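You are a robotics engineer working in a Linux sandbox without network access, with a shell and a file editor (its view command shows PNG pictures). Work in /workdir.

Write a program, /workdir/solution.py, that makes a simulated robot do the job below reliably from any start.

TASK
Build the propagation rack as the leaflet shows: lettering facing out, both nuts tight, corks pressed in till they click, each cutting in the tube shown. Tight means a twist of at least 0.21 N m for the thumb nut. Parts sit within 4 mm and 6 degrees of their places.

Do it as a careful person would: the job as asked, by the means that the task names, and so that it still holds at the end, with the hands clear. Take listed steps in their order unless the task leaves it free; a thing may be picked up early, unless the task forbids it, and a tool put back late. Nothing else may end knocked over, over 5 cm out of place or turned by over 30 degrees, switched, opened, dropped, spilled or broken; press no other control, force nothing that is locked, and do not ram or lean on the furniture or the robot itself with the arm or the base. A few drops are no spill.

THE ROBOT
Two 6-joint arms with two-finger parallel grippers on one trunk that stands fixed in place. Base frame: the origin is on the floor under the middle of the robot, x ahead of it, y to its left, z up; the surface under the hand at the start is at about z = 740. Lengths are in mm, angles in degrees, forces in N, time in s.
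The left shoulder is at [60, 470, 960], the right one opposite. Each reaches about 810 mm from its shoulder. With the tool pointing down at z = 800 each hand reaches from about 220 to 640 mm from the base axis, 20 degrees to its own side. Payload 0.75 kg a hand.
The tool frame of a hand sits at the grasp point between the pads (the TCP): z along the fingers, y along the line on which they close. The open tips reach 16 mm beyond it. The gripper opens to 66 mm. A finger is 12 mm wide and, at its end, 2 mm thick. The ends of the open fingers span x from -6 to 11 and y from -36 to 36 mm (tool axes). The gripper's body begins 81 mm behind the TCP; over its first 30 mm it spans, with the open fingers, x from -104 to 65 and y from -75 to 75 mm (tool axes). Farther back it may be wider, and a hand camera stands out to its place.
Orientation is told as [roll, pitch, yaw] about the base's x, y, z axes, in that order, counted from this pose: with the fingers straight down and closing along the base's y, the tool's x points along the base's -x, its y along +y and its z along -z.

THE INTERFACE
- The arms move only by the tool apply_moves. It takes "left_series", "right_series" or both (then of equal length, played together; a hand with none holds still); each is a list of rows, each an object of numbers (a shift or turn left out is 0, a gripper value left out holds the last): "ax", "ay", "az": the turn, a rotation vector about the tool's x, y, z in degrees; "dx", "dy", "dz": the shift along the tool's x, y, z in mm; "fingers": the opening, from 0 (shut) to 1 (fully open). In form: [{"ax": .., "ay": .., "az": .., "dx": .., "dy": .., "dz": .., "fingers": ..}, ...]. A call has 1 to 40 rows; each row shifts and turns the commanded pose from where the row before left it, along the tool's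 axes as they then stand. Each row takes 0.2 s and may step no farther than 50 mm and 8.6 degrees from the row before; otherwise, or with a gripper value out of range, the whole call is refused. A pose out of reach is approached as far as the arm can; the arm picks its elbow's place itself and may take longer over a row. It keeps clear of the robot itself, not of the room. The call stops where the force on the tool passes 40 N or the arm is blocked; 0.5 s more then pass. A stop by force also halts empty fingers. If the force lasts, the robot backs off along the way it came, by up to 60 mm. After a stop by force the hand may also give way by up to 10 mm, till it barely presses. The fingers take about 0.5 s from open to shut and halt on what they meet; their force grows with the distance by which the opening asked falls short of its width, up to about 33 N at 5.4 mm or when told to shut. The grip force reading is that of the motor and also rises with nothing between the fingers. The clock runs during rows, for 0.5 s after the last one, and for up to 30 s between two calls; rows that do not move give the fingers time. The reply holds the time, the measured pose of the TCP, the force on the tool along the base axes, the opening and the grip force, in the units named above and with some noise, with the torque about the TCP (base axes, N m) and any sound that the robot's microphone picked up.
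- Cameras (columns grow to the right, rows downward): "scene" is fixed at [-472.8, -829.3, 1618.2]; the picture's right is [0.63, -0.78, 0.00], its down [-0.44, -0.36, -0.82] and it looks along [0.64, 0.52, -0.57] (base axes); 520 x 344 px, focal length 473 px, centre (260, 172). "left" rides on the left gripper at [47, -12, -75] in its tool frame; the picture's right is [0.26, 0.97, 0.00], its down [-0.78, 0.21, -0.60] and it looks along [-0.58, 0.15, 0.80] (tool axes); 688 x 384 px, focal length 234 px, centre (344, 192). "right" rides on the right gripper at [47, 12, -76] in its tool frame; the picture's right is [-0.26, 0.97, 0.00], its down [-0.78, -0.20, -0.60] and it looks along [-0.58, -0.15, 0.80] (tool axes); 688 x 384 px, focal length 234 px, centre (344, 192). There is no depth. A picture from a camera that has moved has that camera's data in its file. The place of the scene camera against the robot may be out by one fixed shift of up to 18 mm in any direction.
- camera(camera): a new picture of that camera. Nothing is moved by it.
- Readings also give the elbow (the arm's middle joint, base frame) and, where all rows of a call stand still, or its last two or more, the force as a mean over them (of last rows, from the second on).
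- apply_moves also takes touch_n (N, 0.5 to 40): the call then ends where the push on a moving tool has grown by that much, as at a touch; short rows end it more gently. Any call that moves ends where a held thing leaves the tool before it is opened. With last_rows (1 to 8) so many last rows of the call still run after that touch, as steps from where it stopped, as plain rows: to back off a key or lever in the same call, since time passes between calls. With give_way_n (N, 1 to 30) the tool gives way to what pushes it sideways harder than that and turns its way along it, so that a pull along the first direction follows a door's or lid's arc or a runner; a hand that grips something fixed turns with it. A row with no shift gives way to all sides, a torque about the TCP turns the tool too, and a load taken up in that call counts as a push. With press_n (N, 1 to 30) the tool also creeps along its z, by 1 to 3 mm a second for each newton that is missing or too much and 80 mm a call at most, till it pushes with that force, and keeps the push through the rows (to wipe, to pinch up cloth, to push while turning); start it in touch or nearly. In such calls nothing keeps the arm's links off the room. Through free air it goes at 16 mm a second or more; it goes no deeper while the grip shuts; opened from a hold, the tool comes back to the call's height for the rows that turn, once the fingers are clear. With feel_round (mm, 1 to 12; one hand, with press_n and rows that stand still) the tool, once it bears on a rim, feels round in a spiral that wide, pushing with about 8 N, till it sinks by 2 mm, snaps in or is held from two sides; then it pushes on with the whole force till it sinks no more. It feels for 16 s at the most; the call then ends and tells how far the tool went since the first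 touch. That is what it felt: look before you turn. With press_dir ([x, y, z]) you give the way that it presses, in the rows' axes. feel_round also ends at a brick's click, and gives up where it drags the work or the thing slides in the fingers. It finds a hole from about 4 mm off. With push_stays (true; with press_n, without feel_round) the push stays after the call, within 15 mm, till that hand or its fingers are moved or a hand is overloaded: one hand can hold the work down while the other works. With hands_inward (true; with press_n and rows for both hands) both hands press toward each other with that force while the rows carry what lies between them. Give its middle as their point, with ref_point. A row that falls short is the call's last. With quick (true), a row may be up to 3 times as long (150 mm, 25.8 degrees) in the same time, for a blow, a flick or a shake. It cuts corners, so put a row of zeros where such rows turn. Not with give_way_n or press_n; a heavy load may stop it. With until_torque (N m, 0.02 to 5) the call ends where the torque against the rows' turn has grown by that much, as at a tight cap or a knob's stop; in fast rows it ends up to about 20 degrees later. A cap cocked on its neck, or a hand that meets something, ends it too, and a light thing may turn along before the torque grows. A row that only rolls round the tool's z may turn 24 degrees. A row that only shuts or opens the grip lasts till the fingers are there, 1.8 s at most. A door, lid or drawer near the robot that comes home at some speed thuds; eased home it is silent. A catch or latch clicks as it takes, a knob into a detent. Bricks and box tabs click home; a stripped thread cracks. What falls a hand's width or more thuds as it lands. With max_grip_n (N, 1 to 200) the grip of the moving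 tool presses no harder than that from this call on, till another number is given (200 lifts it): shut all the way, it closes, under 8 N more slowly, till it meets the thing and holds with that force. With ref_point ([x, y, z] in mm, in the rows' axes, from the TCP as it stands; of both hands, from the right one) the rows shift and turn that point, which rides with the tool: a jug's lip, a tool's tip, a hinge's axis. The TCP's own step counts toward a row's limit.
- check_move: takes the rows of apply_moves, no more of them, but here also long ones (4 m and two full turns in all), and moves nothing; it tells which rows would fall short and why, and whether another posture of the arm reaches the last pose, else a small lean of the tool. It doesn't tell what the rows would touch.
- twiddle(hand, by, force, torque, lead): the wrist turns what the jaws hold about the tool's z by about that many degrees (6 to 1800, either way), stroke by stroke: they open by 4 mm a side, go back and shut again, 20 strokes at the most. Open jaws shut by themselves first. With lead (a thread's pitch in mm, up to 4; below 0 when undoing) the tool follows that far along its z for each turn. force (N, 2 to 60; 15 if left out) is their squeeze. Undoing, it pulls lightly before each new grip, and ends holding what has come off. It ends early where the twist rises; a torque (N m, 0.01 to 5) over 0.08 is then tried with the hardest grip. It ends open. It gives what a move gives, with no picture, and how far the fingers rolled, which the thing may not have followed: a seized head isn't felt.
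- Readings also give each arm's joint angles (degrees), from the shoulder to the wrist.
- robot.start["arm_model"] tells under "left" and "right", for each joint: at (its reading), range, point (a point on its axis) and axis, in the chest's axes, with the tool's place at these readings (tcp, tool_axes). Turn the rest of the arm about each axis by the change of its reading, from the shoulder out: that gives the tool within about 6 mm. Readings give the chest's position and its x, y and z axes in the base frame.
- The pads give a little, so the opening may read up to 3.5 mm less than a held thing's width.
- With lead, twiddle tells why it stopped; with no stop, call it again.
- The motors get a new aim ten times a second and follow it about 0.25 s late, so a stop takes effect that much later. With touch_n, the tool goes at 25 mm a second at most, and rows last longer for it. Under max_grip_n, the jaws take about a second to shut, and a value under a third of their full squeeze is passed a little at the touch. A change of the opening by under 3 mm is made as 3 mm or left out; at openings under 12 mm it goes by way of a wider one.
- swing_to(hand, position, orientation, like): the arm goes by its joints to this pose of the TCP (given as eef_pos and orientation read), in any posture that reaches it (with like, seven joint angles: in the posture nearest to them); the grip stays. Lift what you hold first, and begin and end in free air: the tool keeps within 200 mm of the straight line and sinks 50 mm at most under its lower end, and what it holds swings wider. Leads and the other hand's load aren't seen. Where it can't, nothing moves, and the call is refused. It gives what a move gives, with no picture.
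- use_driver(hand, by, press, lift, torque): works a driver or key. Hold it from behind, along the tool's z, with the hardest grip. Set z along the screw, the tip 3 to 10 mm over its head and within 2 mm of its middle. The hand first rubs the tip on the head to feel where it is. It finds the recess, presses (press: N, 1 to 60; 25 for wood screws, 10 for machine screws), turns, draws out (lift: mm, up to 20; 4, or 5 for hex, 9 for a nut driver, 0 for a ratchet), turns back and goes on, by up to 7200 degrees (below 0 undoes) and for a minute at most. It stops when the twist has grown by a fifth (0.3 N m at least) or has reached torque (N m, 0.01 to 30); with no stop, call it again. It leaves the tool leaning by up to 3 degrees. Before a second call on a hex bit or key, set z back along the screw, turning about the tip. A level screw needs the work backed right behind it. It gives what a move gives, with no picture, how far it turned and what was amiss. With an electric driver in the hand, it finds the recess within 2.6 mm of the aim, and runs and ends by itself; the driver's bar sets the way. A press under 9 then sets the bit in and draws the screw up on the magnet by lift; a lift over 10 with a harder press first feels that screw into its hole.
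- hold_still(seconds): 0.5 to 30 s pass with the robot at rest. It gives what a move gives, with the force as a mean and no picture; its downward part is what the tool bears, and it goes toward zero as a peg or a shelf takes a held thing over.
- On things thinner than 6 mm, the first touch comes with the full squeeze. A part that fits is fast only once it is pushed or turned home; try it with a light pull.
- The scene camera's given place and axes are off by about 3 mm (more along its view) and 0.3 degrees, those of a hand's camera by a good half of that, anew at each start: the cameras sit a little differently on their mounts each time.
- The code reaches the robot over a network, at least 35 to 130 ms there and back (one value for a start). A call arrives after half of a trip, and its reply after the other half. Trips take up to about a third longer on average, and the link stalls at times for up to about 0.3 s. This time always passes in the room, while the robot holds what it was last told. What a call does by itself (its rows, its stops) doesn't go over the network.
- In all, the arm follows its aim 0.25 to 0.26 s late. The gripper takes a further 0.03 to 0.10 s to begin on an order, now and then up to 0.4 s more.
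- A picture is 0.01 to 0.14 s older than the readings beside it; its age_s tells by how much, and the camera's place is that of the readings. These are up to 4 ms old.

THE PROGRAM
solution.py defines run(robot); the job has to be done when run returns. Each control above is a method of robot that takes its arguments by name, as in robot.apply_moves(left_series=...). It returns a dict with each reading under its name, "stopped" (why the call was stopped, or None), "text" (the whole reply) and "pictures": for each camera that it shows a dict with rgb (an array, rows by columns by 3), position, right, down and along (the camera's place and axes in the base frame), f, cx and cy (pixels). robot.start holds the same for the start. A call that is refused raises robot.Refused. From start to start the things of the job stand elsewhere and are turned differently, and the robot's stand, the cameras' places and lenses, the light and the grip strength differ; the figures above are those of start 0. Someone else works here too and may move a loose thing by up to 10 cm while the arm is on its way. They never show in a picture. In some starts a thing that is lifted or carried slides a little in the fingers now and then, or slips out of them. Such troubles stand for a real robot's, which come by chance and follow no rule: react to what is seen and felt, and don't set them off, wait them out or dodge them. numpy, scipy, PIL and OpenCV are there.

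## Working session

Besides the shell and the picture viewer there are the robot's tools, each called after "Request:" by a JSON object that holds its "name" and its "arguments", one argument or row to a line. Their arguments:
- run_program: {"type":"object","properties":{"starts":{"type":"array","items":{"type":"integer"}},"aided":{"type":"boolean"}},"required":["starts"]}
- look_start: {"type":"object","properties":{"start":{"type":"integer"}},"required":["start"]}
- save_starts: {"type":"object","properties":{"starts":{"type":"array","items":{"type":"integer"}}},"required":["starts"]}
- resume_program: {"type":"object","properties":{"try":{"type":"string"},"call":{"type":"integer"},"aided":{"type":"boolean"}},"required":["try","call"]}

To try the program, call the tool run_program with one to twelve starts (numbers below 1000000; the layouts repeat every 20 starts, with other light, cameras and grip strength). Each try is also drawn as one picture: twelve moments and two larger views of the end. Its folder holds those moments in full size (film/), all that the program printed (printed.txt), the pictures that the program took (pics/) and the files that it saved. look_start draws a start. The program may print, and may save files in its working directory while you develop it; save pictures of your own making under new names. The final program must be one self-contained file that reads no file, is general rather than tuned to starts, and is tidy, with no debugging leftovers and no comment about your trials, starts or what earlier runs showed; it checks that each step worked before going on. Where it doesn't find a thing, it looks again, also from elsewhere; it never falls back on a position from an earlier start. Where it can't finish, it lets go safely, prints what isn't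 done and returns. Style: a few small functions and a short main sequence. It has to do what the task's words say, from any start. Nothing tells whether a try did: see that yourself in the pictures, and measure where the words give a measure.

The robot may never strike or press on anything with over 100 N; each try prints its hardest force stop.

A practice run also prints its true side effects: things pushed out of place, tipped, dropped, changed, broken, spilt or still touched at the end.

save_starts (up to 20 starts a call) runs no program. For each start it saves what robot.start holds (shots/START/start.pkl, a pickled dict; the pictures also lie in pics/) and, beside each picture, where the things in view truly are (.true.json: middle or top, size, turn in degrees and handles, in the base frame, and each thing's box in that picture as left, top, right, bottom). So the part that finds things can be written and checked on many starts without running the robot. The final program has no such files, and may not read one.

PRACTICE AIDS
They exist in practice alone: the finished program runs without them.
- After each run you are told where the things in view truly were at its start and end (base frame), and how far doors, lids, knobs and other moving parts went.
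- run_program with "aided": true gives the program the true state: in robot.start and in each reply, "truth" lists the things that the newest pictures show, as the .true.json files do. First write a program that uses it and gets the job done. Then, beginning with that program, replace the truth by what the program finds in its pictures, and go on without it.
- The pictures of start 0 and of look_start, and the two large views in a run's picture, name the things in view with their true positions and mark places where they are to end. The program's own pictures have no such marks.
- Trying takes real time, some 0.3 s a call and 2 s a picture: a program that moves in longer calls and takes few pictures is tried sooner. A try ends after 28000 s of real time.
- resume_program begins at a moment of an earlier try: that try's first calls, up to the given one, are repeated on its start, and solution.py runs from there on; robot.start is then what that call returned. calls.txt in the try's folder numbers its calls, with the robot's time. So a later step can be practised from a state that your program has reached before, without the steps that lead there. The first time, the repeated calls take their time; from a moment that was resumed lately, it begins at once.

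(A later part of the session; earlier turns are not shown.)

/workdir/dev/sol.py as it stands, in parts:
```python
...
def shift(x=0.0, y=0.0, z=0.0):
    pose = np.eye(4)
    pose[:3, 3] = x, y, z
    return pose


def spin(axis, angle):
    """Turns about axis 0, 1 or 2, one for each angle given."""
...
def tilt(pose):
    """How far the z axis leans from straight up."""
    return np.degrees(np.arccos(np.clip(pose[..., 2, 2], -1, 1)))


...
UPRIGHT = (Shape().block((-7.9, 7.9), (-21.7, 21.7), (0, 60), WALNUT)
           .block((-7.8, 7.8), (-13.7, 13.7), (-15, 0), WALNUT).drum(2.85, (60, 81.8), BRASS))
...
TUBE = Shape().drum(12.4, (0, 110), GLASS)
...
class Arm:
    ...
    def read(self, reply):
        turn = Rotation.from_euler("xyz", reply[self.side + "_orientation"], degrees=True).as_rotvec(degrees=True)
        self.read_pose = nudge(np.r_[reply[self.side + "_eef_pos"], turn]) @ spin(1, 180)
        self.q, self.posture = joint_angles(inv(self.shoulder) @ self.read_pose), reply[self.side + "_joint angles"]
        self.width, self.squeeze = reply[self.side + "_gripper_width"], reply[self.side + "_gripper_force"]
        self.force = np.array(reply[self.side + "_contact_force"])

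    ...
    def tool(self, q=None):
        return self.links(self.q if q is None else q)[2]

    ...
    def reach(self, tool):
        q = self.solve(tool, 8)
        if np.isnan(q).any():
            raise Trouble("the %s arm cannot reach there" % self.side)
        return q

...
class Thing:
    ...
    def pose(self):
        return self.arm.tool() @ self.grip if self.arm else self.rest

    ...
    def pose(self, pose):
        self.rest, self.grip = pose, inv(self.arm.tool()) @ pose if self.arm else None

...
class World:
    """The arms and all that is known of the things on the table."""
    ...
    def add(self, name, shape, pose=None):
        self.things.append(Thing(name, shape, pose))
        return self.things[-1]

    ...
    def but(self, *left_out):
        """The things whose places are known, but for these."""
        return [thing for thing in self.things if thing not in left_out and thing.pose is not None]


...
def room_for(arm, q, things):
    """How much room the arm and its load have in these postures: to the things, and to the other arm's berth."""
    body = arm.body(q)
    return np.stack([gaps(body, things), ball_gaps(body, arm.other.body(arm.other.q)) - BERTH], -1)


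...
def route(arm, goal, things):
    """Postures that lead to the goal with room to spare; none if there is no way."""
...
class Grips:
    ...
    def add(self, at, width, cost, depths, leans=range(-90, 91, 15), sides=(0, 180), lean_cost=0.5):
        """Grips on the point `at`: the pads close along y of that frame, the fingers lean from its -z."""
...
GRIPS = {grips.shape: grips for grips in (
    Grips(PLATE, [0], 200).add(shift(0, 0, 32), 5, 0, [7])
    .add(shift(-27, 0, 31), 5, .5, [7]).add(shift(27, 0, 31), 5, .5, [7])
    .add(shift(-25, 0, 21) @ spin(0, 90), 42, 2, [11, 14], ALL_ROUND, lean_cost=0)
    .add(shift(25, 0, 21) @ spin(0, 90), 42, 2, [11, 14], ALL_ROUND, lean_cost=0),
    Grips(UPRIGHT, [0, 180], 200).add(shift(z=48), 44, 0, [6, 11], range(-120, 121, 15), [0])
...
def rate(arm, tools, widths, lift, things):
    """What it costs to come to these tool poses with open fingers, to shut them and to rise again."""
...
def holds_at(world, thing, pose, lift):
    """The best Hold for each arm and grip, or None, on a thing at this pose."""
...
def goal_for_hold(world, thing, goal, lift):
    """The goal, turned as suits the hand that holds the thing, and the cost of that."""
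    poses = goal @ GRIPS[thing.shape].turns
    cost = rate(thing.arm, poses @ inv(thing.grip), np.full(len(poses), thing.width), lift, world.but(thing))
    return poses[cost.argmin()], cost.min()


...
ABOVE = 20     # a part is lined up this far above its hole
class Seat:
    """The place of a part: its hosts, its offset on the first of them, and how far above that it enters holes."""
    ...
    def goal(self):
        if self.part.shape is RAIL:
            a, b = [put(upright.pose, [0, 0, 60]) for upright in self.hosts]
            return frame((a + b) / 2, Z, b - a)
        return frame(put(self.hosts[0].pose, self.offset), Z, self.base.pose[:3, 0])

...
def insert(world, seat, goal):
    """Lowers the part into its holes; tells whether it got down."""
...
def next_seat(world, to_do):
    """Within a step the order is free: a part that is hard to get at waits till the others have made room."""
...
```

```bash
cd /workdir; cat src/10_solids.py src/15_shapes.py src/86_corks.py; dev/o.sh 044_start519 150 | sed -n '/FOUND/,/STEP name/p'; dev/o.sh 044_start519 150 | sed -n '/STEP upright state 2/,/STEP upright state 3/p' | tail -22
```

```text
# ---------------------------------------------------------------- solids

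def corners(*ranges):
    return np.array(list(itertools.product(*ranges)), float)


def ring(radius, z, count=12, x=0.0, y=0.0):
    angle = np.arange(count) * 2 * np.pi / count
    return np.c_[x + radius * np.cos(angle), y + radius * np.sin(angle), np.full(count, z)]


def hull(points):
    """A convex solid as its face planes (outward normal, offset)."""
    return np.unique(ConvexHull(points).equations.round(4), axis=0)


def plane_heights(solids, points):
    planes = np.vstack(solids)
    return points @ planes[:, :3].T + planes[:, 3], np.cumsum([0] + [len(s) for s in solids[:-1]])


def distances(solids, points):
    """From each point to each solid; too small near corners, negative inside."""
    heights, firsts = plane_heights(solids, points)
    return np.maximum.reduceat(heights, firsts, -1)


def hidden(solids, eye, points, grow=0.0):
    """Which points lie behind or in one of the solids, grown by so much."""
    heights, firsts = plane_heights(solids, np.vstack([eye, points]))
    near, far = heights[0] - grow, heights[1:] - grow
    cut = near / np.where(abs(near - far) < 1e-9, 1e-9, near - far)
    enter = np.where(near > 0, np.where(far > 0, 2, cut), 0)
    leave = np.where((near <= 0) & (far > 0), cut, 1)
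    return (np.maximum.reduceat(enter, firsts, 1) < np.minimum.reduceat(leave, firsts, 1)).any(1)


def placed(solids, pose):
    back = inv(pose)
    return [planes @ back for planes in solids]


def balls(start, end, count):
    """A row of spheres (x, y, z, radius)."""
    return np.linspace(start, end, count)


def carried(poses, spheres):
    centres = put(poses, spheres[:, :3])
    return np.concatenate([centres, np.broadcast_to(spheres[:, 3:], centres.shape[:-1] + (1,))], -1)


def ball_gaps(some, others):
    """The least gap from each set of spheres to the other spheres."""
    apart = cdist(some[..., :3].reshape(-1, 3), others[:, :3]) - others[:, 3]
    return (apart.min(1).reshape(some.shape[:-1]) - some[..., 3]).min(-1)


# One finger, with y counted from its pad; then the rest of the hand; both in tool axes.
FINGER_SOLIDS = [
    hull(np.vstack([corners((-3, 7), (0, 2), (17,)), corners((19,), (6, 21), (-40,)),
                    corners((-31,), (9, 24), (-55,)), corners((20,), (8, 24), (-60,))])),
    hull(np.vstack([ring(9, y, 8, 19.5, -51.5) for y in (7, 25)])[:, [0, 2, 1]]),
    hull(corners((-24, 21), (9, 24), (-81, -58)))]
HAND_SOLIDS = [hull(corners((-22, 22), (-75, 75), (-106, -83))), hull(corners((-25, 30), (-24, 24), (-200, -106))),
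               hull(corners((-112, -62), (-22, 22), (-136, -96)))]
FINGER_BALLS = np.vstack([
    [[-1.5, 1, 15.5, 1.5], [2, 1, 15.5, 1.5], [5.5, 1, 15.5, 1.5]],
    *[np.c_[x, y, z, r] for z, y, r, low, high in [
        ([11.5] * 3, [2.2] * 3, [2.2] * 3, -3, 6), ([6] * 3, [3.2] * 3, [3] * 3, -4.5, 6.5),
        ([-1] * 3, [4.5] * 3, [4] * 3, -6, 7), ([-10] * 3, [6.5] * 3, [5] * 3, -9, 8),
        ([-21] * 3, [9] * 3, [6.5] * 3, -12, 9), ([-35] * 3, [12] * 3, [8] * 3, -16, 11),
        ([-52] * 3, [16] * 3, [11] * 3, -21, 18)] for x in [np.linspace(low, high, 3)]],
    balls((-12, 17, -71, 14), (10, 17, -71, 14), 2)])
HAND_BALLS = np.vstack([
    balls((-10, -62, -95, 16), (-10, 62, -95, 16), 7), balls((10, -62, -95, 16), (10, 62, -95, 16), 7),
    np.c_[corners((-96,), (-11, 11), (-110,)), [15] * 2], np.c_[corners((-76,), (-11, 11), (-122,)), [15] * 2],
    [[-102, 0, -122, 18], [-48, 0, -130, 18], [51, -12, -79, 15], [51, 12, -79, 15]],
    balls((0, 0, -130, 33), (0, 0, -205, 38), 3)])


def hand_solids(width):
    finger = placed(FINGER_SOLIDS, shift(y=width / 2))
    return finger + [planes * [1, -1, 1, 1] for planes in finger] + HAND_SOLIDS


def hand_balls(width):
    finger = FINGER_BALLS + [0, width / 2, 0, 0]
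    return np.vstack([finger, finger * [1, -1, 1, 1], HAND_BALLS])


# ---------------------------------------------------------------- models of the things

class Shape:
    """A rigid model: convex solids, and points along its edges to be looked for in pictures."""

    def __init__(self):
        self.solids, self.rods = [], []
        self.edges = np.zeros((0, 4, 3))    # point, step to the next one, normals of its faces (one at a hole)
        self.tones = np.zeros(0, int)
        self.skin = np.zeros((0, 3))

    def edge(self, points, steps, normals, others, tone):
        self.edges = np.vstack([self.edges, np.stack(np.broadcast_arrays(points, steps, normals, others), 1)])
        self.tones = np.r_[self.tones, [tone] * len(points)]

    def line(self, start, end, normal, other, tone):
        count = int(np.sqrt(norm(end - start)) * 1.4 + 0.31)
        step = (end - start) / count
        self.edge(start + np.outer(np.arange(count) + 0.5, step), step, normal, other, tone)

    def block(self, xs, ys, zs, tone):
        self.solids.append(hull(corners(xs, ys, zs)))
        grid = [np.linspace(low, high, int((high - low) / 12) + 2) for low, high in (xs, ys, zs)]
        self.skin = np.vstack([self.skin, corners(*grid)])
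        limits, axes = np.array([xs, ys, zs], float), np.eye(3)
        for axis, a, b in itertools.product(range(3), (0, 1), (0, 1)):
            i, j = (axis + 1) % 3, (axis + 2) % 3
            ends = limits[i, a] * axes[i] + limits[j, b] * axes[j] + np.outer(limits[axis], axes[axis])
            self.line(*ends, (2 * a - 1) * axes[i], (2 * b - 1) * axes[j], tone)
        return self

    def circle(self, radius, z, x, y, face, side, tone):
        count = int(radius * 0.8 + 10.13)
        out = ring(1, 0, count)
        self.edge(ring(radius, z, count, x, y), np.cross(Z, out) * radius * 2 * np.pi / count,
                  face * Z, out * side, tone)

    def rod(self, start, end, radius, tone):
        """The two sides of something round, which shift with the viewpoint."""
        self.rods.append((frame(start, np.subtract(end, start)), norm(np.subtract(end, start)), radius, tone))
        return self

    def drum(self, radius, zs, tone):
        self.solids.append(hull(np.vstack([ring(radius, z) for z in zs])))
        levels = np.linspace(*zs, int((zs[1] - zs[0]) / 8) + 2)
        self.skin = np.vstack([self.skin] + [ring(radius, z, 8) for z in levels])
        self.rod(zs[0] * Z, zs[1] * Z, radius, tone)
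        for z, face in zip(zs, (-1, 1)):
            self.circle(radius, z, 0, 0, face, 1, tone)
        return self

    def lump(self, points):
        """A solid without edges to look for."""
        self.solids.append(hull(points))
        self.skin = np.vstack([self.skin, points])
        return self

    def bores(self, radius, z, xs=(0,), y=0, face=1):
        for x in xs:
            self.circle(radius, z, x, y, face, 0, self.tones[0])
        return self

    def recess(self, length, width, z, xs=(0,), y=0):
        for x in xs:
            rim = corners((x - length / 2, x + length / 2), (y - width / 2, y + width / 2), (z,))[[0, 2, 3, 1, 0]]
            for start, end in zip(rim, rim[1:]):
                self.line(start, end, Z, 0 * Z, self.tones[0])
        return self

    def balls(self):
        return np.c_[self.skin, np.zeros(len(self.skin))]

    def outline(self, eye):
        """The edges that face the eye: points, steps, the way out (0 if there is none), tones."""
        points, steps, first, second = np.swapaxes(self.edges, 0, 1)
        sight = unit(eye - points)
        facing = np.stack([(first * sight).sum(1), (second * sight).sum(1)])
        shown = facing.max(0) > 0.08
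        out = np.where(second.any(1)[:, None], (first + second) * (facing.min(0) < 0)[:, None], np.cross(Z, steps))
        parts = [(points[shown], steps[shown], out[shown], self.tones[shown])]
        for pose, length, radius, tone in self.rods:
            count, aside = int(np.sqrt(length) * 1.4 + 0.31), put(inv(pose), eye)[:2]
            for side in (-1, 1) if norm(aside) > 1.2 * radius else ():
                out = (pose @ spin(2, heading(aside) + side * np.degrees(np.arccos(radius / norm(aside)))))[:3, 0]
                step = np.tile(pose[:3, 2] * length / count, (count, 1))
                parts.append((pose[:3, 3] + radius * out + step.cumsum(0) - step / 2, step,
                              np.tile(out, (count, 1)), np.full(count, tone)))
        return [np.concatenate(column) for column in zip(*parts)]


GREY, PINE, WALNUT, BRASS, CORK, STEM, BLACK, GLASS, SHADE, GREEN, PINK, WHITE, PURPLE = range(13)
SOCKETS, STUDS, SLOTS = (-90, -30, 30, 90), (-145, 145), (-84, -28, 28, 84)

# The base's origin is in its top face, with x along it and y toward its back; the trays stand alike.
BASE = (Shape().block((-170, 170), (-50, 50), (-25.5, 0), GREY).bores(13.2, 0, SOCKETS, 12)
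        .recess(16.7, 28.6, 0, STUDS, 12).recess(81.4, 6, 0, y=-36))
RAIL = (Shape().block((-164.8, 164.8), (-21.9, 21.9), (0.9, 11.9), WALNUT)
        .bores(13.6, 12, SOCKETS).bores(3.85, 12, STUDS))
PLATE = Shape().block((-39.7, 39.7), (-2.4, 2.4), (0, 42), BLACK)
UPRIGHT = (Shape().block((-7.9, 7.9), (-21.7, 21.7), (0, 60), WALNUT)
           .block((-7.8, 7.8), (-13.7, 13.7), (-15, 0), WALNUT).drum(2.85, (60, 81.8), BRASS))
NUT = Shape().drum(14.8, (7, 16), BRASS).drum(7.5, (0, 7), BRASS).bores(2.9, 16).bores(2.9, 0, face=-1)
STOPPER = Shape().drum(14.9, (0.3, 12), CORK).drum(9.2, (-10, 0.3), CORK).bores(7.3, 12).bores(4, -10, face=-1)
TUBE = Shape().drum(12.4, (0, 110), GLASS)
CUTTING = (Shape().drum(3.2, (2, 167), STEM).drum(3.7, (134, 141), BRASS)
           .rod((0, 5, 141.5), (0, 18, 149.5), 1.6, STEM).rod((0, 18, 149.5), (0, 30, 159.5), 1.5, STEM)
           .lump(np.vstack([corners((-2, 2), (3, 6), (140,)), corners((-2, 2), (28, 32), (160,)), [(0, 16, 152)]]))
           .lump(np.array([(0, 28, 158), (-15, 34, 169), (15, 34, 169), (-22, 45, 179), (22, 45, 179), (0, 48, 186),
                           (-14, 62, 189), (14, 62, 189), (0, 52, 178), (0, 76, 196)])))
STALK = np.linspace((0, 9, 143.3), (0, 28, 157.3), 6)     # of the leaf, which stands off toward y
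LEAF = np.array([(0, 36, 172), (-9, 42, 180), (9, 42, 180), (0, 48, 184), (-8, 55, 189), (8, 55, 189), (0, 62, 191)])
PARTS_TRAY = (Shape().block((-110, 110), (-110, 110), (0, 8.7), PINE).block((-100, 100), (55, 105), (8.7, 24.7), PINE)
              .block((-50, 50), (-90, -70), (8.7, 21.7), PINE))
PLANT_TRAY = (Shape().block((-115, 115), (-100, 100), (0, 8.3), PINE).block((-110, 110), (-80, -40), (8.3, 43.3), PINE)
              .block((-110, 110), (8, 32), (8.3, 63.3), PINE).bores(13.5, 43.3, SLOTS, -60).bores(4.5, 63.3, SLOTS, 20))
LEAFLET = Shape().lump(corners((-225, 225), (0, 330), (-4, 1)))     # x along its foot, z out of its face
PLATFORM = Shape().lump(corners((-260, 186), (-620, 620), (600, 838)))
FAR_SIDE = Shape().lump(corners((660, 1100), (-900, 900), (600, 840)))     # of the table, where other things may lie
# ---------------------------------------------------------------- pressing a cork home

TIPS_APART = 19


def press_home(world, seat):
    """Presses on the cork's head with both fingertips till it clicks."""
    cork = seat.part
    tips = np.array([spin(2, yaw) @ spin(1, 180 - lean) @ shift(-6 if lean else -2, 0, -17)
                     for yaw in ROUND for lean in (0, 10, 20, 30, 40)])
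    tools = shift(*put(cork.pose, [0, 0, 12])) @ tips
    widths, leans = np.full(len(tips), TIPS_APART - SLACK), tilt(tips @ spin(0, 180))
    costs = [rate(arm, tools, widths, ABOVE, world.but(cork)) + leans / 15 for arm in world.arms]
    side, best = np.unravel_index(np.argmin(costs), np.shape(costs))
    arm = world.arms[side]
    park(world, arm.other)
    go(world, arm, shift(z=30) @ tools[best])
    arm.open_to(OPENING)
    see_on_rack(world, seat, arm, [Shot(arm)])
    arm.open_to(TIPS_APART)
    tool = shift(*put(cork.pose, [0, 0, 12])) @ tips[best]
    way = Approach(arm, tool, -Z, (2, 0, 17))
    if way.through(18, 11, 6, 3, 0):
        way.push(35, lambda: world.clicks() > seat.clicks)
    arm.glide(shift(z=30) @ tool)
    if world.clicks() == seat.clicks:
        raise Trouble("the cork does not click")
FOUND 
   base [ 447. -179.  754.] 0 0.40
   parts tray [432. 157. 748.] 0 0.28
   plant tray [ 416. -499.  762.] 0 0.38
   name plate [332. 157. 768.] 1 0.65
   upright [491. 106. 792.] 0 0.68
   upright [589. 193. 747.] 90 0.42
   rail [ 301. -193.  746.] 0 0.35
   thumb nut [433. 165. 755.] 0 0.47
   thumb nut [435. 235. 756.] 0 0.45
   tube [ 368. -415.  803.] 1 0.61
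   tube [ 367. -470.  803.] 2 0.54
   tube [ 367. -527.  802.] 2 0.49
   tube [ 367. -583.  802.] 1 0.42
   cork [381. 237. 759.] 0 0.63
   cork [381. 183. 759.] 0 0.66
   cork [381. 129. 759.] 0 0.63
   cork [261.  84. 753.] 180 0.28
   green cutting [ 455. -527.  842.] 4 0.59
   pink cutting [ 454. -414.  843.] 3 0.62
   white cutting [ 455. -583.  842.] 3 0.55
   purple cutting [ 455. -470.  842.] 4 0.58
STEP name plate state 1 call 77 t 115
  plan upright inf 1.79
  slid? [-0.3   0.    0.56 -0.1   0.09  0.05] 0.74
    settled 24.85 [-0.43 -0.   -0.1  -0.04  0.11  0.07]
  down [-0.79 -0.33 -0.45 -0.04  0.3  -0.05]
  plan upright 1.22 inf
take upright right lean 14.41 width 44.0
    settled 52.39 [-1.05 -0.24  0.   -0.03  0.01  0.22]
  shut [ 0.5   0.89  0.22 -0.24  0.31 -0.24] 42.9
TROUBLE upright the right arm finds no clear way 
  plan upright inf 1.8
  slid? [-0.01 -0.04  0.02  0.12 -0.    0.06] 0.74
    settled 29.85 [-0.67  0.37 -0.17  0.25  0.16  0.22]
  down [ 0.52  0.66 -0.66  0.26 -0.05 -0.02]
  plan upright 1.23 inf
take upright right lean 14.39 width 44.0
    settled 52.64 [-0.88 -0.5   0.   -0.11  0.08  0.29]
  shut [-0.78 -0.1  -0.27 -0.2   0.19  0.02] 42.9
  slid? [-0.79  0.09 -0.96 -0.15  0.25 -0.18] 0.56
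    settled 34.66 [ 0.89  0.68  0.26 -0.11  0.24  0.02]
  worked 0.56 2
  on rack upright [-0.15  0.02  0.22  0.05 -0.33  0.16]
STEP upright state 3 call 336 t 579
```

```bash
cd /workdir; cat > dev/st.py <<'EOF'
import sys,pickle,glob,numpy as np,copy
sys.path.insert(0,'/workdir/dev'); import sol; from sol import *
np.set_printoptions(precision=1,suppress=True,linewidth=200)
SHAPES={k:v for k,v in vars(sol).items() if isinstance(v,Shape)}
class R: pass
def load(run,state,call=None):
    L=pickle.load(open('/workdir/runs/%s/rec.pkl'%run,'rb')); r=R(); r.start=pickle.load(open('/workdir/shots/0/start.pkl','rb'))
    r.start.update({k:v for k,v in L[0][2].items() if k!='pictures'})
    W=World(r); S=pickle.load(open('/workdir/runs/%s/state_%d.pkl'%(run,state),'rb')); W.things=T=[]
    for a,v in zip(W.arms,S['arms']): a.errors,a.cast,a.mount,a.aim,_,a.shoulder=v
    for n,sh,rest,side,grip,width,margin,colours in S['things']:
        t=W.add(n,SHAPES[sh],rest); t.grip,t.width,t.margin,t.colours=grip,width,margin,colours
    W.rack=[T[i] for i in S['rack']]
    if call is not None:
        for a in W.arms: a.read(L[call][2])
    return W,[Seat(T[p],T[b],[T[h] for h in hs],o,e) for p,b,hs,o,e in S['seats']],L
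EOF
cat > dev/t_a.py <<'EOF'
from st import *
W,seats,L=load('044_start519',2,121)
seat=next_seat(W,seats); p=seat.part; print(p.pose[:3,3], seat.goal()[:3,3])
g=GRIPS[UPRIGHT]; arm=W.arms[1]
lasts=holds_at(W,p,seat.goal(),35)
for h in sorted([h for h in lasts if h],key=lambda h:h.cost)[:8]:
    print(h.arm.side,round(h.cost,2),h.width,h.tool[:3,3],tilt(h.tool@spin(0,180)).round(),end=' | ')
    for miss in ([0,0,0],[.5,0,.2],[1.4,0,2],[-.8,0,-.3]):
        p.arm,p.width,p.grip=h.arm,h.width,shift(-miss[0],0,-miss[2])@inv(h.tool)
        print(round(goal_for_hold(W,p,seat.goal(),35)[1],2),end=' ')
    p.arm=None; print()
EOF
export OMP_NUM_THREADS=1 OPENBLAS_NUM_THREADS=1; cd dev; python3 t_a.py
```

```text
Traceback (most recent call last):
  File "/workdir/dev/t_a.py", line 2, in <module>
    W,seats,L=load('044_start519',2,121)
              ~~~~^^^^^^^^^^^^^^^^^^^^^^
  File "/workdir/dev/st.py", line 15, in load
    for a in W.arms: a.read(L[call][2])
                     ~~~~~~^^^^^^^^^^^^
  File "/workdir/dev/sol.py", line 369, in read
    turn = Rotation.from_euler("xyz", reply[self.side + "_orientation"], degrees=True).as_rotvec(degrees=True)
                                      ~~~~~^^^^^^^^^^^^^^^^^^^^^^^^^^^^
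KeyError: 'left_orientation'
```

```bash
cd /workdir/dev; python3 - <<'EOF'
s=open('st.py').read()
s=s.replace("        for a in W.arms: a.read(L[call][2])","        while not(isinstance(L[call][2],dict) and 'left_orientation' in L[call][2]): call-=1\n        for a in W.arms: a.read(L[call][2])")
open('st.py','w').write(s)
EOF
export OMP_NUM_THREADS=1 OPENBLAS_NUM_THREADS=1; python3 t_a.py
```

```text
[491.  106.3 764.1] [ 484.1 -319.7  767. ]
right 0.59 44.0 [-3.5  0.  53.3] 15.0 | 0.57 inf inf 0.57 
right 0.75 44.0 [ 0.4  0.  54.3] 15.0 | 0.72 0.72 0.76 0.71 
right 0.79 44.0 [-4.7  0.  52.2] 30.0 | 0.68 0.67 0.67 0.68 
right 0.83 44.0 [-1.3 -0.  54.2] 30.0 | 0.72 0.72 0.72 0.72 
right 0.89 44.0 [-4.8  0.  58.1] 15.0 | 0.56 0.56 2.3 0.56 
right 0.97 44.0 [-0.9 -0.  59.1] 15.0 | 0.65 0.65 0.67 0.64 
right 1.09 44.0 [-7.2  0.  56.5] 30.0 | 0.68 0.68 0.68 0.68 
right 1.13 44.0 [-3.8 -0.  58.5] 30.0 | 0.72 0.72 0.72 0.72 
```

```bash
cd /workdir/dev; cat > t_b.py <<'EOF'
from st import *
W,seats,L=load('044_start502',7,924)
seat=seats[0]; p=seat.part; arm=W.arms[0]; g=GRIPS[TUBE]
for pose,w in zip(g.poses,g.widths):
    t=tilt(arm.tool()@inv(pose))
    if t<3: print(pose[:3,3],t); 
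    if t<3 and pose[2,3]>90: p.arm,p.width,p.grip,arm.held=arm,w,inv(pose),p
print(arm.q, arm.other.q, p.pose[:3,3])
h=seat.entries[0]+ABOVE
poses=seat.goal()@g.turns
cost=rate(arm,poses@inv(p.grip),np.full(len(poses),p.width),h,W.but(p))
for c,pose in zip(cost,poses):
    if np.isfinite(c):
        q=arm.reach(shift(z=h)@pose@inv(p.grip)); print(round(c,2),q,room_for(arm,q,W.but()),len(route(arm,q,W.but())))
EOF
export OMP_NUM_THREADS=1 OPENBLAS_NUM_THREADS=1; python3 t_b.py
```

```text
[  6.2   0.  107.8] 1.1212437870535563
[ 4.2  0.  58.3] 1.1212437870535563
[ -43.7   28.3   65.3  -22.5   62.7 -133.9] [ 11.1 -26.  112.9  -2.   92.9  10.4] [430.9  17.  896.1]
1.51 [ -27.2   42.8   47.1  -26.7   72.  -123.2] [ 20.2 501.7] 1
1.5 [ -29.3   37.2   57.1  -21.4   61.4 -138.5] [ 20.2 489.9] 1
1.74 [ -32.    34.1   62.7  -13.    54.3 -157.8] [ 20.2 471.3] 1
1.47 [-38.1  34.   62.8   8.9  54.1 157.9] [ 20.2 442.7] 0
1.17 [-40.8  37.   57.4  17.5  60.9 138.4] [ 20.2 431.6] 0
1.26 [-42.9  42.5  47.6  22.9  71.4 122.9] [ 20.2 414.2] 0
```

```bash
cd /workdir; cat src/55_survey.py src/56_all.py
```

```text
# ---------------------------------------------------------------- the first look round

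# x, y, z, yaw, lean and roll of the left hand; the right one mirrors them.
ROUND_TRIP = [(300, 330, 985, 0, 0, 0), (400, 400, 985, -90, 10, 0), (420, 330, 1000, 0, 22, -15),
              (400, 220, 985, -80, 15, 10), (500, 280, 1020, -160, 5, 0), (440, 100, 1020, -170, 0, -15),
              (380, 60, 1000, -80, 25, 0), (330, -20, 985, -30, 12, 15), (420, 80, 1000, -10, 25, 0),
              (310, 130, 985, 0, 8, -12), (380, 60, 985, 75, 12, 0), (400, 200, 985, 70, 8, 15)]


def look_round(world):
    """Takes pictures from all round the table, with one arm after the other."""
    shots = []
    for arm in world.arms:
        arm.settle(arm.q)
    for arm, side in zip(world.arms, (1, -1)):
        park(world, arm.other)
        for x, y, z, yaw, lean, roll in ROUND_TRIP:
            arm.travel(arm.solve(pointing((x, side * y, z), side * yaw, lean, side * roll), 4))
            shots.append(Shot(arm))
        balance_white(arm, shots)
    park(world, world.arms[1])
    return shots


def leaflet_pose(features):
    """The leaflet leans back by 30 degrees and holds most of the features above the table."""
    features = features[(features[:, 2] > TABLE + 30) & (norm(features[:, :2], axis=1) < 1000)]
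    poses = spin(2, np.arange(-135, -45, 0.5)) @ spin(0, 60)
    depths = np.sort(features @ poses[:, :3, 2].T, 0).T
    counts = np.array([np.searchsorted(row, row + 5) - np.arange(len(row)) for row in depths])
    best, first = np.unravel_index(counts.argmax(), counts.shape)
    local = put(inv(poses[best]), features)
    local = local[abs(local[:, 2] - depths[best, first] - 2.5) < 3]
    local = local[abs(local[:, 0] - np.median(local[:, 0])) < 300]
    pose = poses[best] @ shift(np.percentile(local[:, 0], [0.5, 99.5]).mean(), 0, np.median(local[:, 2]))
    return pose @ shift(y=(TABLE - pose[2, 3]) / pose[2, 1])


def level(world, shots):
    """The calibration leaves the height and the slope of the table open; the things that lie flat tell them."""
    flat = [(thing.pose, *LIES_FLAT[thing.shape]) for thing in world.but() if thing.shape in LIES_FLAT]
    feet = np.vstack([put(pose, ring(25, top - height, 4)) for pose, top, height in flat])
    middle = feet.mean(0)
    up = np.linalg.svd(feet - middle)[2][2]
    change = shift(*middle[:2], TABLE) @ inv(frame(middle, up * np.sign(up[2])))
    for arm in world.arms:
        arm.errors[0] = step_between(arm.shoulder, change @ arm.shoulder @ nudge(arm.errors[0]))
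    for thing in world.but(world.things[0]):
        thing.pose = change @ thing.pose
    for shot in shots:
        shot.locate()


# ---------------------------------------------------------------- finding everything

HOLDERS = {PARTS_TRAY: {PLATE: [shift(0, -80, 9)], UPRIGHT: [shift(x, 80, 24.5) for x in (-50, 50)],
                        STOPPER: [shift(x, -30, 19) for x in (-81, -27, 27, 81)]},
           PLANT_TRAY: {TUBE: [shift(x, -60, 9) for x in SLOTS],
                        CUTTING: [shift(x, 18, 7.3) @ spin(0, -3) for x in SLOTS]}}
# The cuttings, from left to right as the leaflet shows them.
LEAVES = {"green cutting": GREEN, "pink cutting": PINK, "white cutting": WHITE, "purple cutting": PURPLE}


def missing(world, shape=None):
    return [thing for thing in world.things if thing.pose is None and shape in (None, thing.shape)]


def look_in_holders(world, shots):
    for tray in world.but():
        for shape, offsets in HOLDERS.get(tray.shape, {}).items():
            for pose in tray.pose @ np.array(offsets):
                if missing(world, shape) and not overlaps(world, shape, pose):
                    thing = missing(world, shape)[0]
                    fit = best_fit(world, thing, [pose], shots)
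                    if fit.margin > CLEARLY / 5:
                        thing.pose, thing.margin = fit.pose, fit.margin + CLEARLY


def tell_leaves_apart(world):
    """Deals the places of the loose cuttings out among them by the colours of their leaves."""
    cuttings = [thing for thing in world.but(*world.rack) if thing.shape is CUTTING and not thing.arm]
    suits = [[other.colours[cutting.name] for other in cuttings] for cutting in cuttings]
    note("leaves", np.array(suits))
    dealt = [(cuttings[i].pose, cuttings[i].colours, cuttings[i].margin) for i in linear_sum_assignment(suits, True)[1]]
    for cutting, found in zip(cuttings, dealt):
        cutting.pose, cutting.colours, cutting.margin = found


def read_plate(plate, shots):
    """Turns the plate's pose so that the lettering is in the upper half of its -y face, by the best view of a face."""
    band = corners(np.linspace(-30, 30, 40), [-2.5], (27, 29, 31))
    views = [(unit(put(pose, band[0]) - shot.eye) @ pose[:3, 1] / norm(put(pose, band[0]) - shot.eye), shot, pose)
             for pose in plate.pose @ spin(2, np.array([0, 180])) for shot in shots
             if shot.inside(shot.pixels(put(pose, band)), 30).all()
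             and not hidden(shot.blockers, shot.eye, put(pose, band)).any()]
    size, shot, pose = max(views, key=lambda view: view[0], default=(0, None, None))
    if size < 0.0007:
        return
    upper, middle, lower = [shot.colours(put(pose, band - [0, 0, down])).mean() / shot.white for down in (0, 10.5, 16)]
    note("lettering", size, np.array([upper, middle, lower]))
    if upper > 0.33:
        plate.pose = pose
    elif min(middle, lower) > 0.3:
        plate.pose = pose @ shift(z=42) @ spin(1, 180)
    else:
        plate.pose = pose @ spin(2, 180)


def find_missing(world, shots, area=TABLE_AREA, top=70):
    """Looks in these pictures for all things whose places are not known; gives those that it found."""
    sought = missing(world)
    for shape in (RAIL, BASE, PARTS_TRAY, PLANT_TRAY, None, UPRIGHT, NUT, STOPPER, CUTTING, PLATE, TUBE):
        if shape is None:
            look_in_holders(world, shots)
        elif missing(world, shape):
            search(world, missing(world, shape), shots, area, top)
    return identify(world, [thing for thing in sought if thing.pose is not None], shots)


def identify(world, found, shots):
    """Reads the lettering and the leaves' colours of the things just found; the base takes the rack along."""
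    for thing in found:
        if thing.shape is BASE:
            for part in world.rack[1:]:
                part.pose = thing.pose @ inv(thing.last) @ part.pose
            thing.last = thing.pose
        if thing.shape is PLATE:
            read_plate(thing, shots)
        if thing.shape is CUTTING:
            leaf = put(thing.pose, LEAF)[None]
            thing.colours = {name: votes(shots, tone, leaf).mean() for name, tone in LEAVES.items()}
    if any(thing.shape is CUTTING and thing not in world.rack for thing in found) and not missing(world, CUTTING):
        tell_leaves_apart(world)
    return found


def look_at(world, place, count, distance):
    """Pictures of a place from above and from several sides, by the arms that hold nothing."""
    shots = []
    for arm in sorted(world.arms, key=lambda arm: norm(arm.shoulder[:2, 3] - place[:2])):
        if not arm.held and len(shots) < count:
            if not arm.other.held:
                park(world, arm.other)
            for _ in range(count - len(shots)):
                shots += view(world, arm, place + ring(30, 0), [shot.eye for shot in shots], None, distance, 50)
    return shots


def look_closer(world, thing):
    """Finds a thing anew from near where it was last seen; its place is unknown if it does not show clearly."""
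    place, thing.last = thing.points().mean(0), thing.pose
    shots = look_at(world, place, 4, 215)
    thing.pose = None
    poses = variants(world, thing, thing.last, shots) if thing.shape is CUTTING else [thing.last]
    fit = best_fit(world, thing, poses, shots)
    if fit.margin < CLEARLY * 0.8 and shots:
        reach = 130 + np.ptp(thing.shape.skin, axis=0).max() / 2
        for found in find_missing(world, shots, place[:2] + [[-reach], [reach]], 130):
            if found.margin < CLEARLY / 3:
                found.pose = None
    if thing.pose is None and fit.margin > 0 and not overlaps(world, thing.shape, fit.pose):
        thing.pose, thing.margin = fit.pose, fit.margin
        identify(world, [thing], shots)
    snap("closer_" + thing.name, shots, world.but(), place, 110)


def find_all(world, found):
    """Makes sure of the things just found from afar, and looks all over the table for those still missing."""
    for rounds_left in (2, 1, 0):
        doubtful = [thing.pose for thing in found
                    if thing.margin < CLEARLY * 0.6 or thing.shape is CUTTING and tilt(thing.pose) > 20]
        for pose in doubtful:
            look_closer(world, next(thing for thing in world.things if thing.pose is pose))
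        if not missing(world):
            return
        if rounds_left:
            found = find_missing(world, [shot for y, x in itertools.product(range(450, -601, -210), (280, 520))
                                         for shot in look_at(world, np.array([x, y, TABLE]), 2, 290)], top=110)
    raise Hopeless("the %s is nowhere to be seen" % missing(world)[0].name)
```

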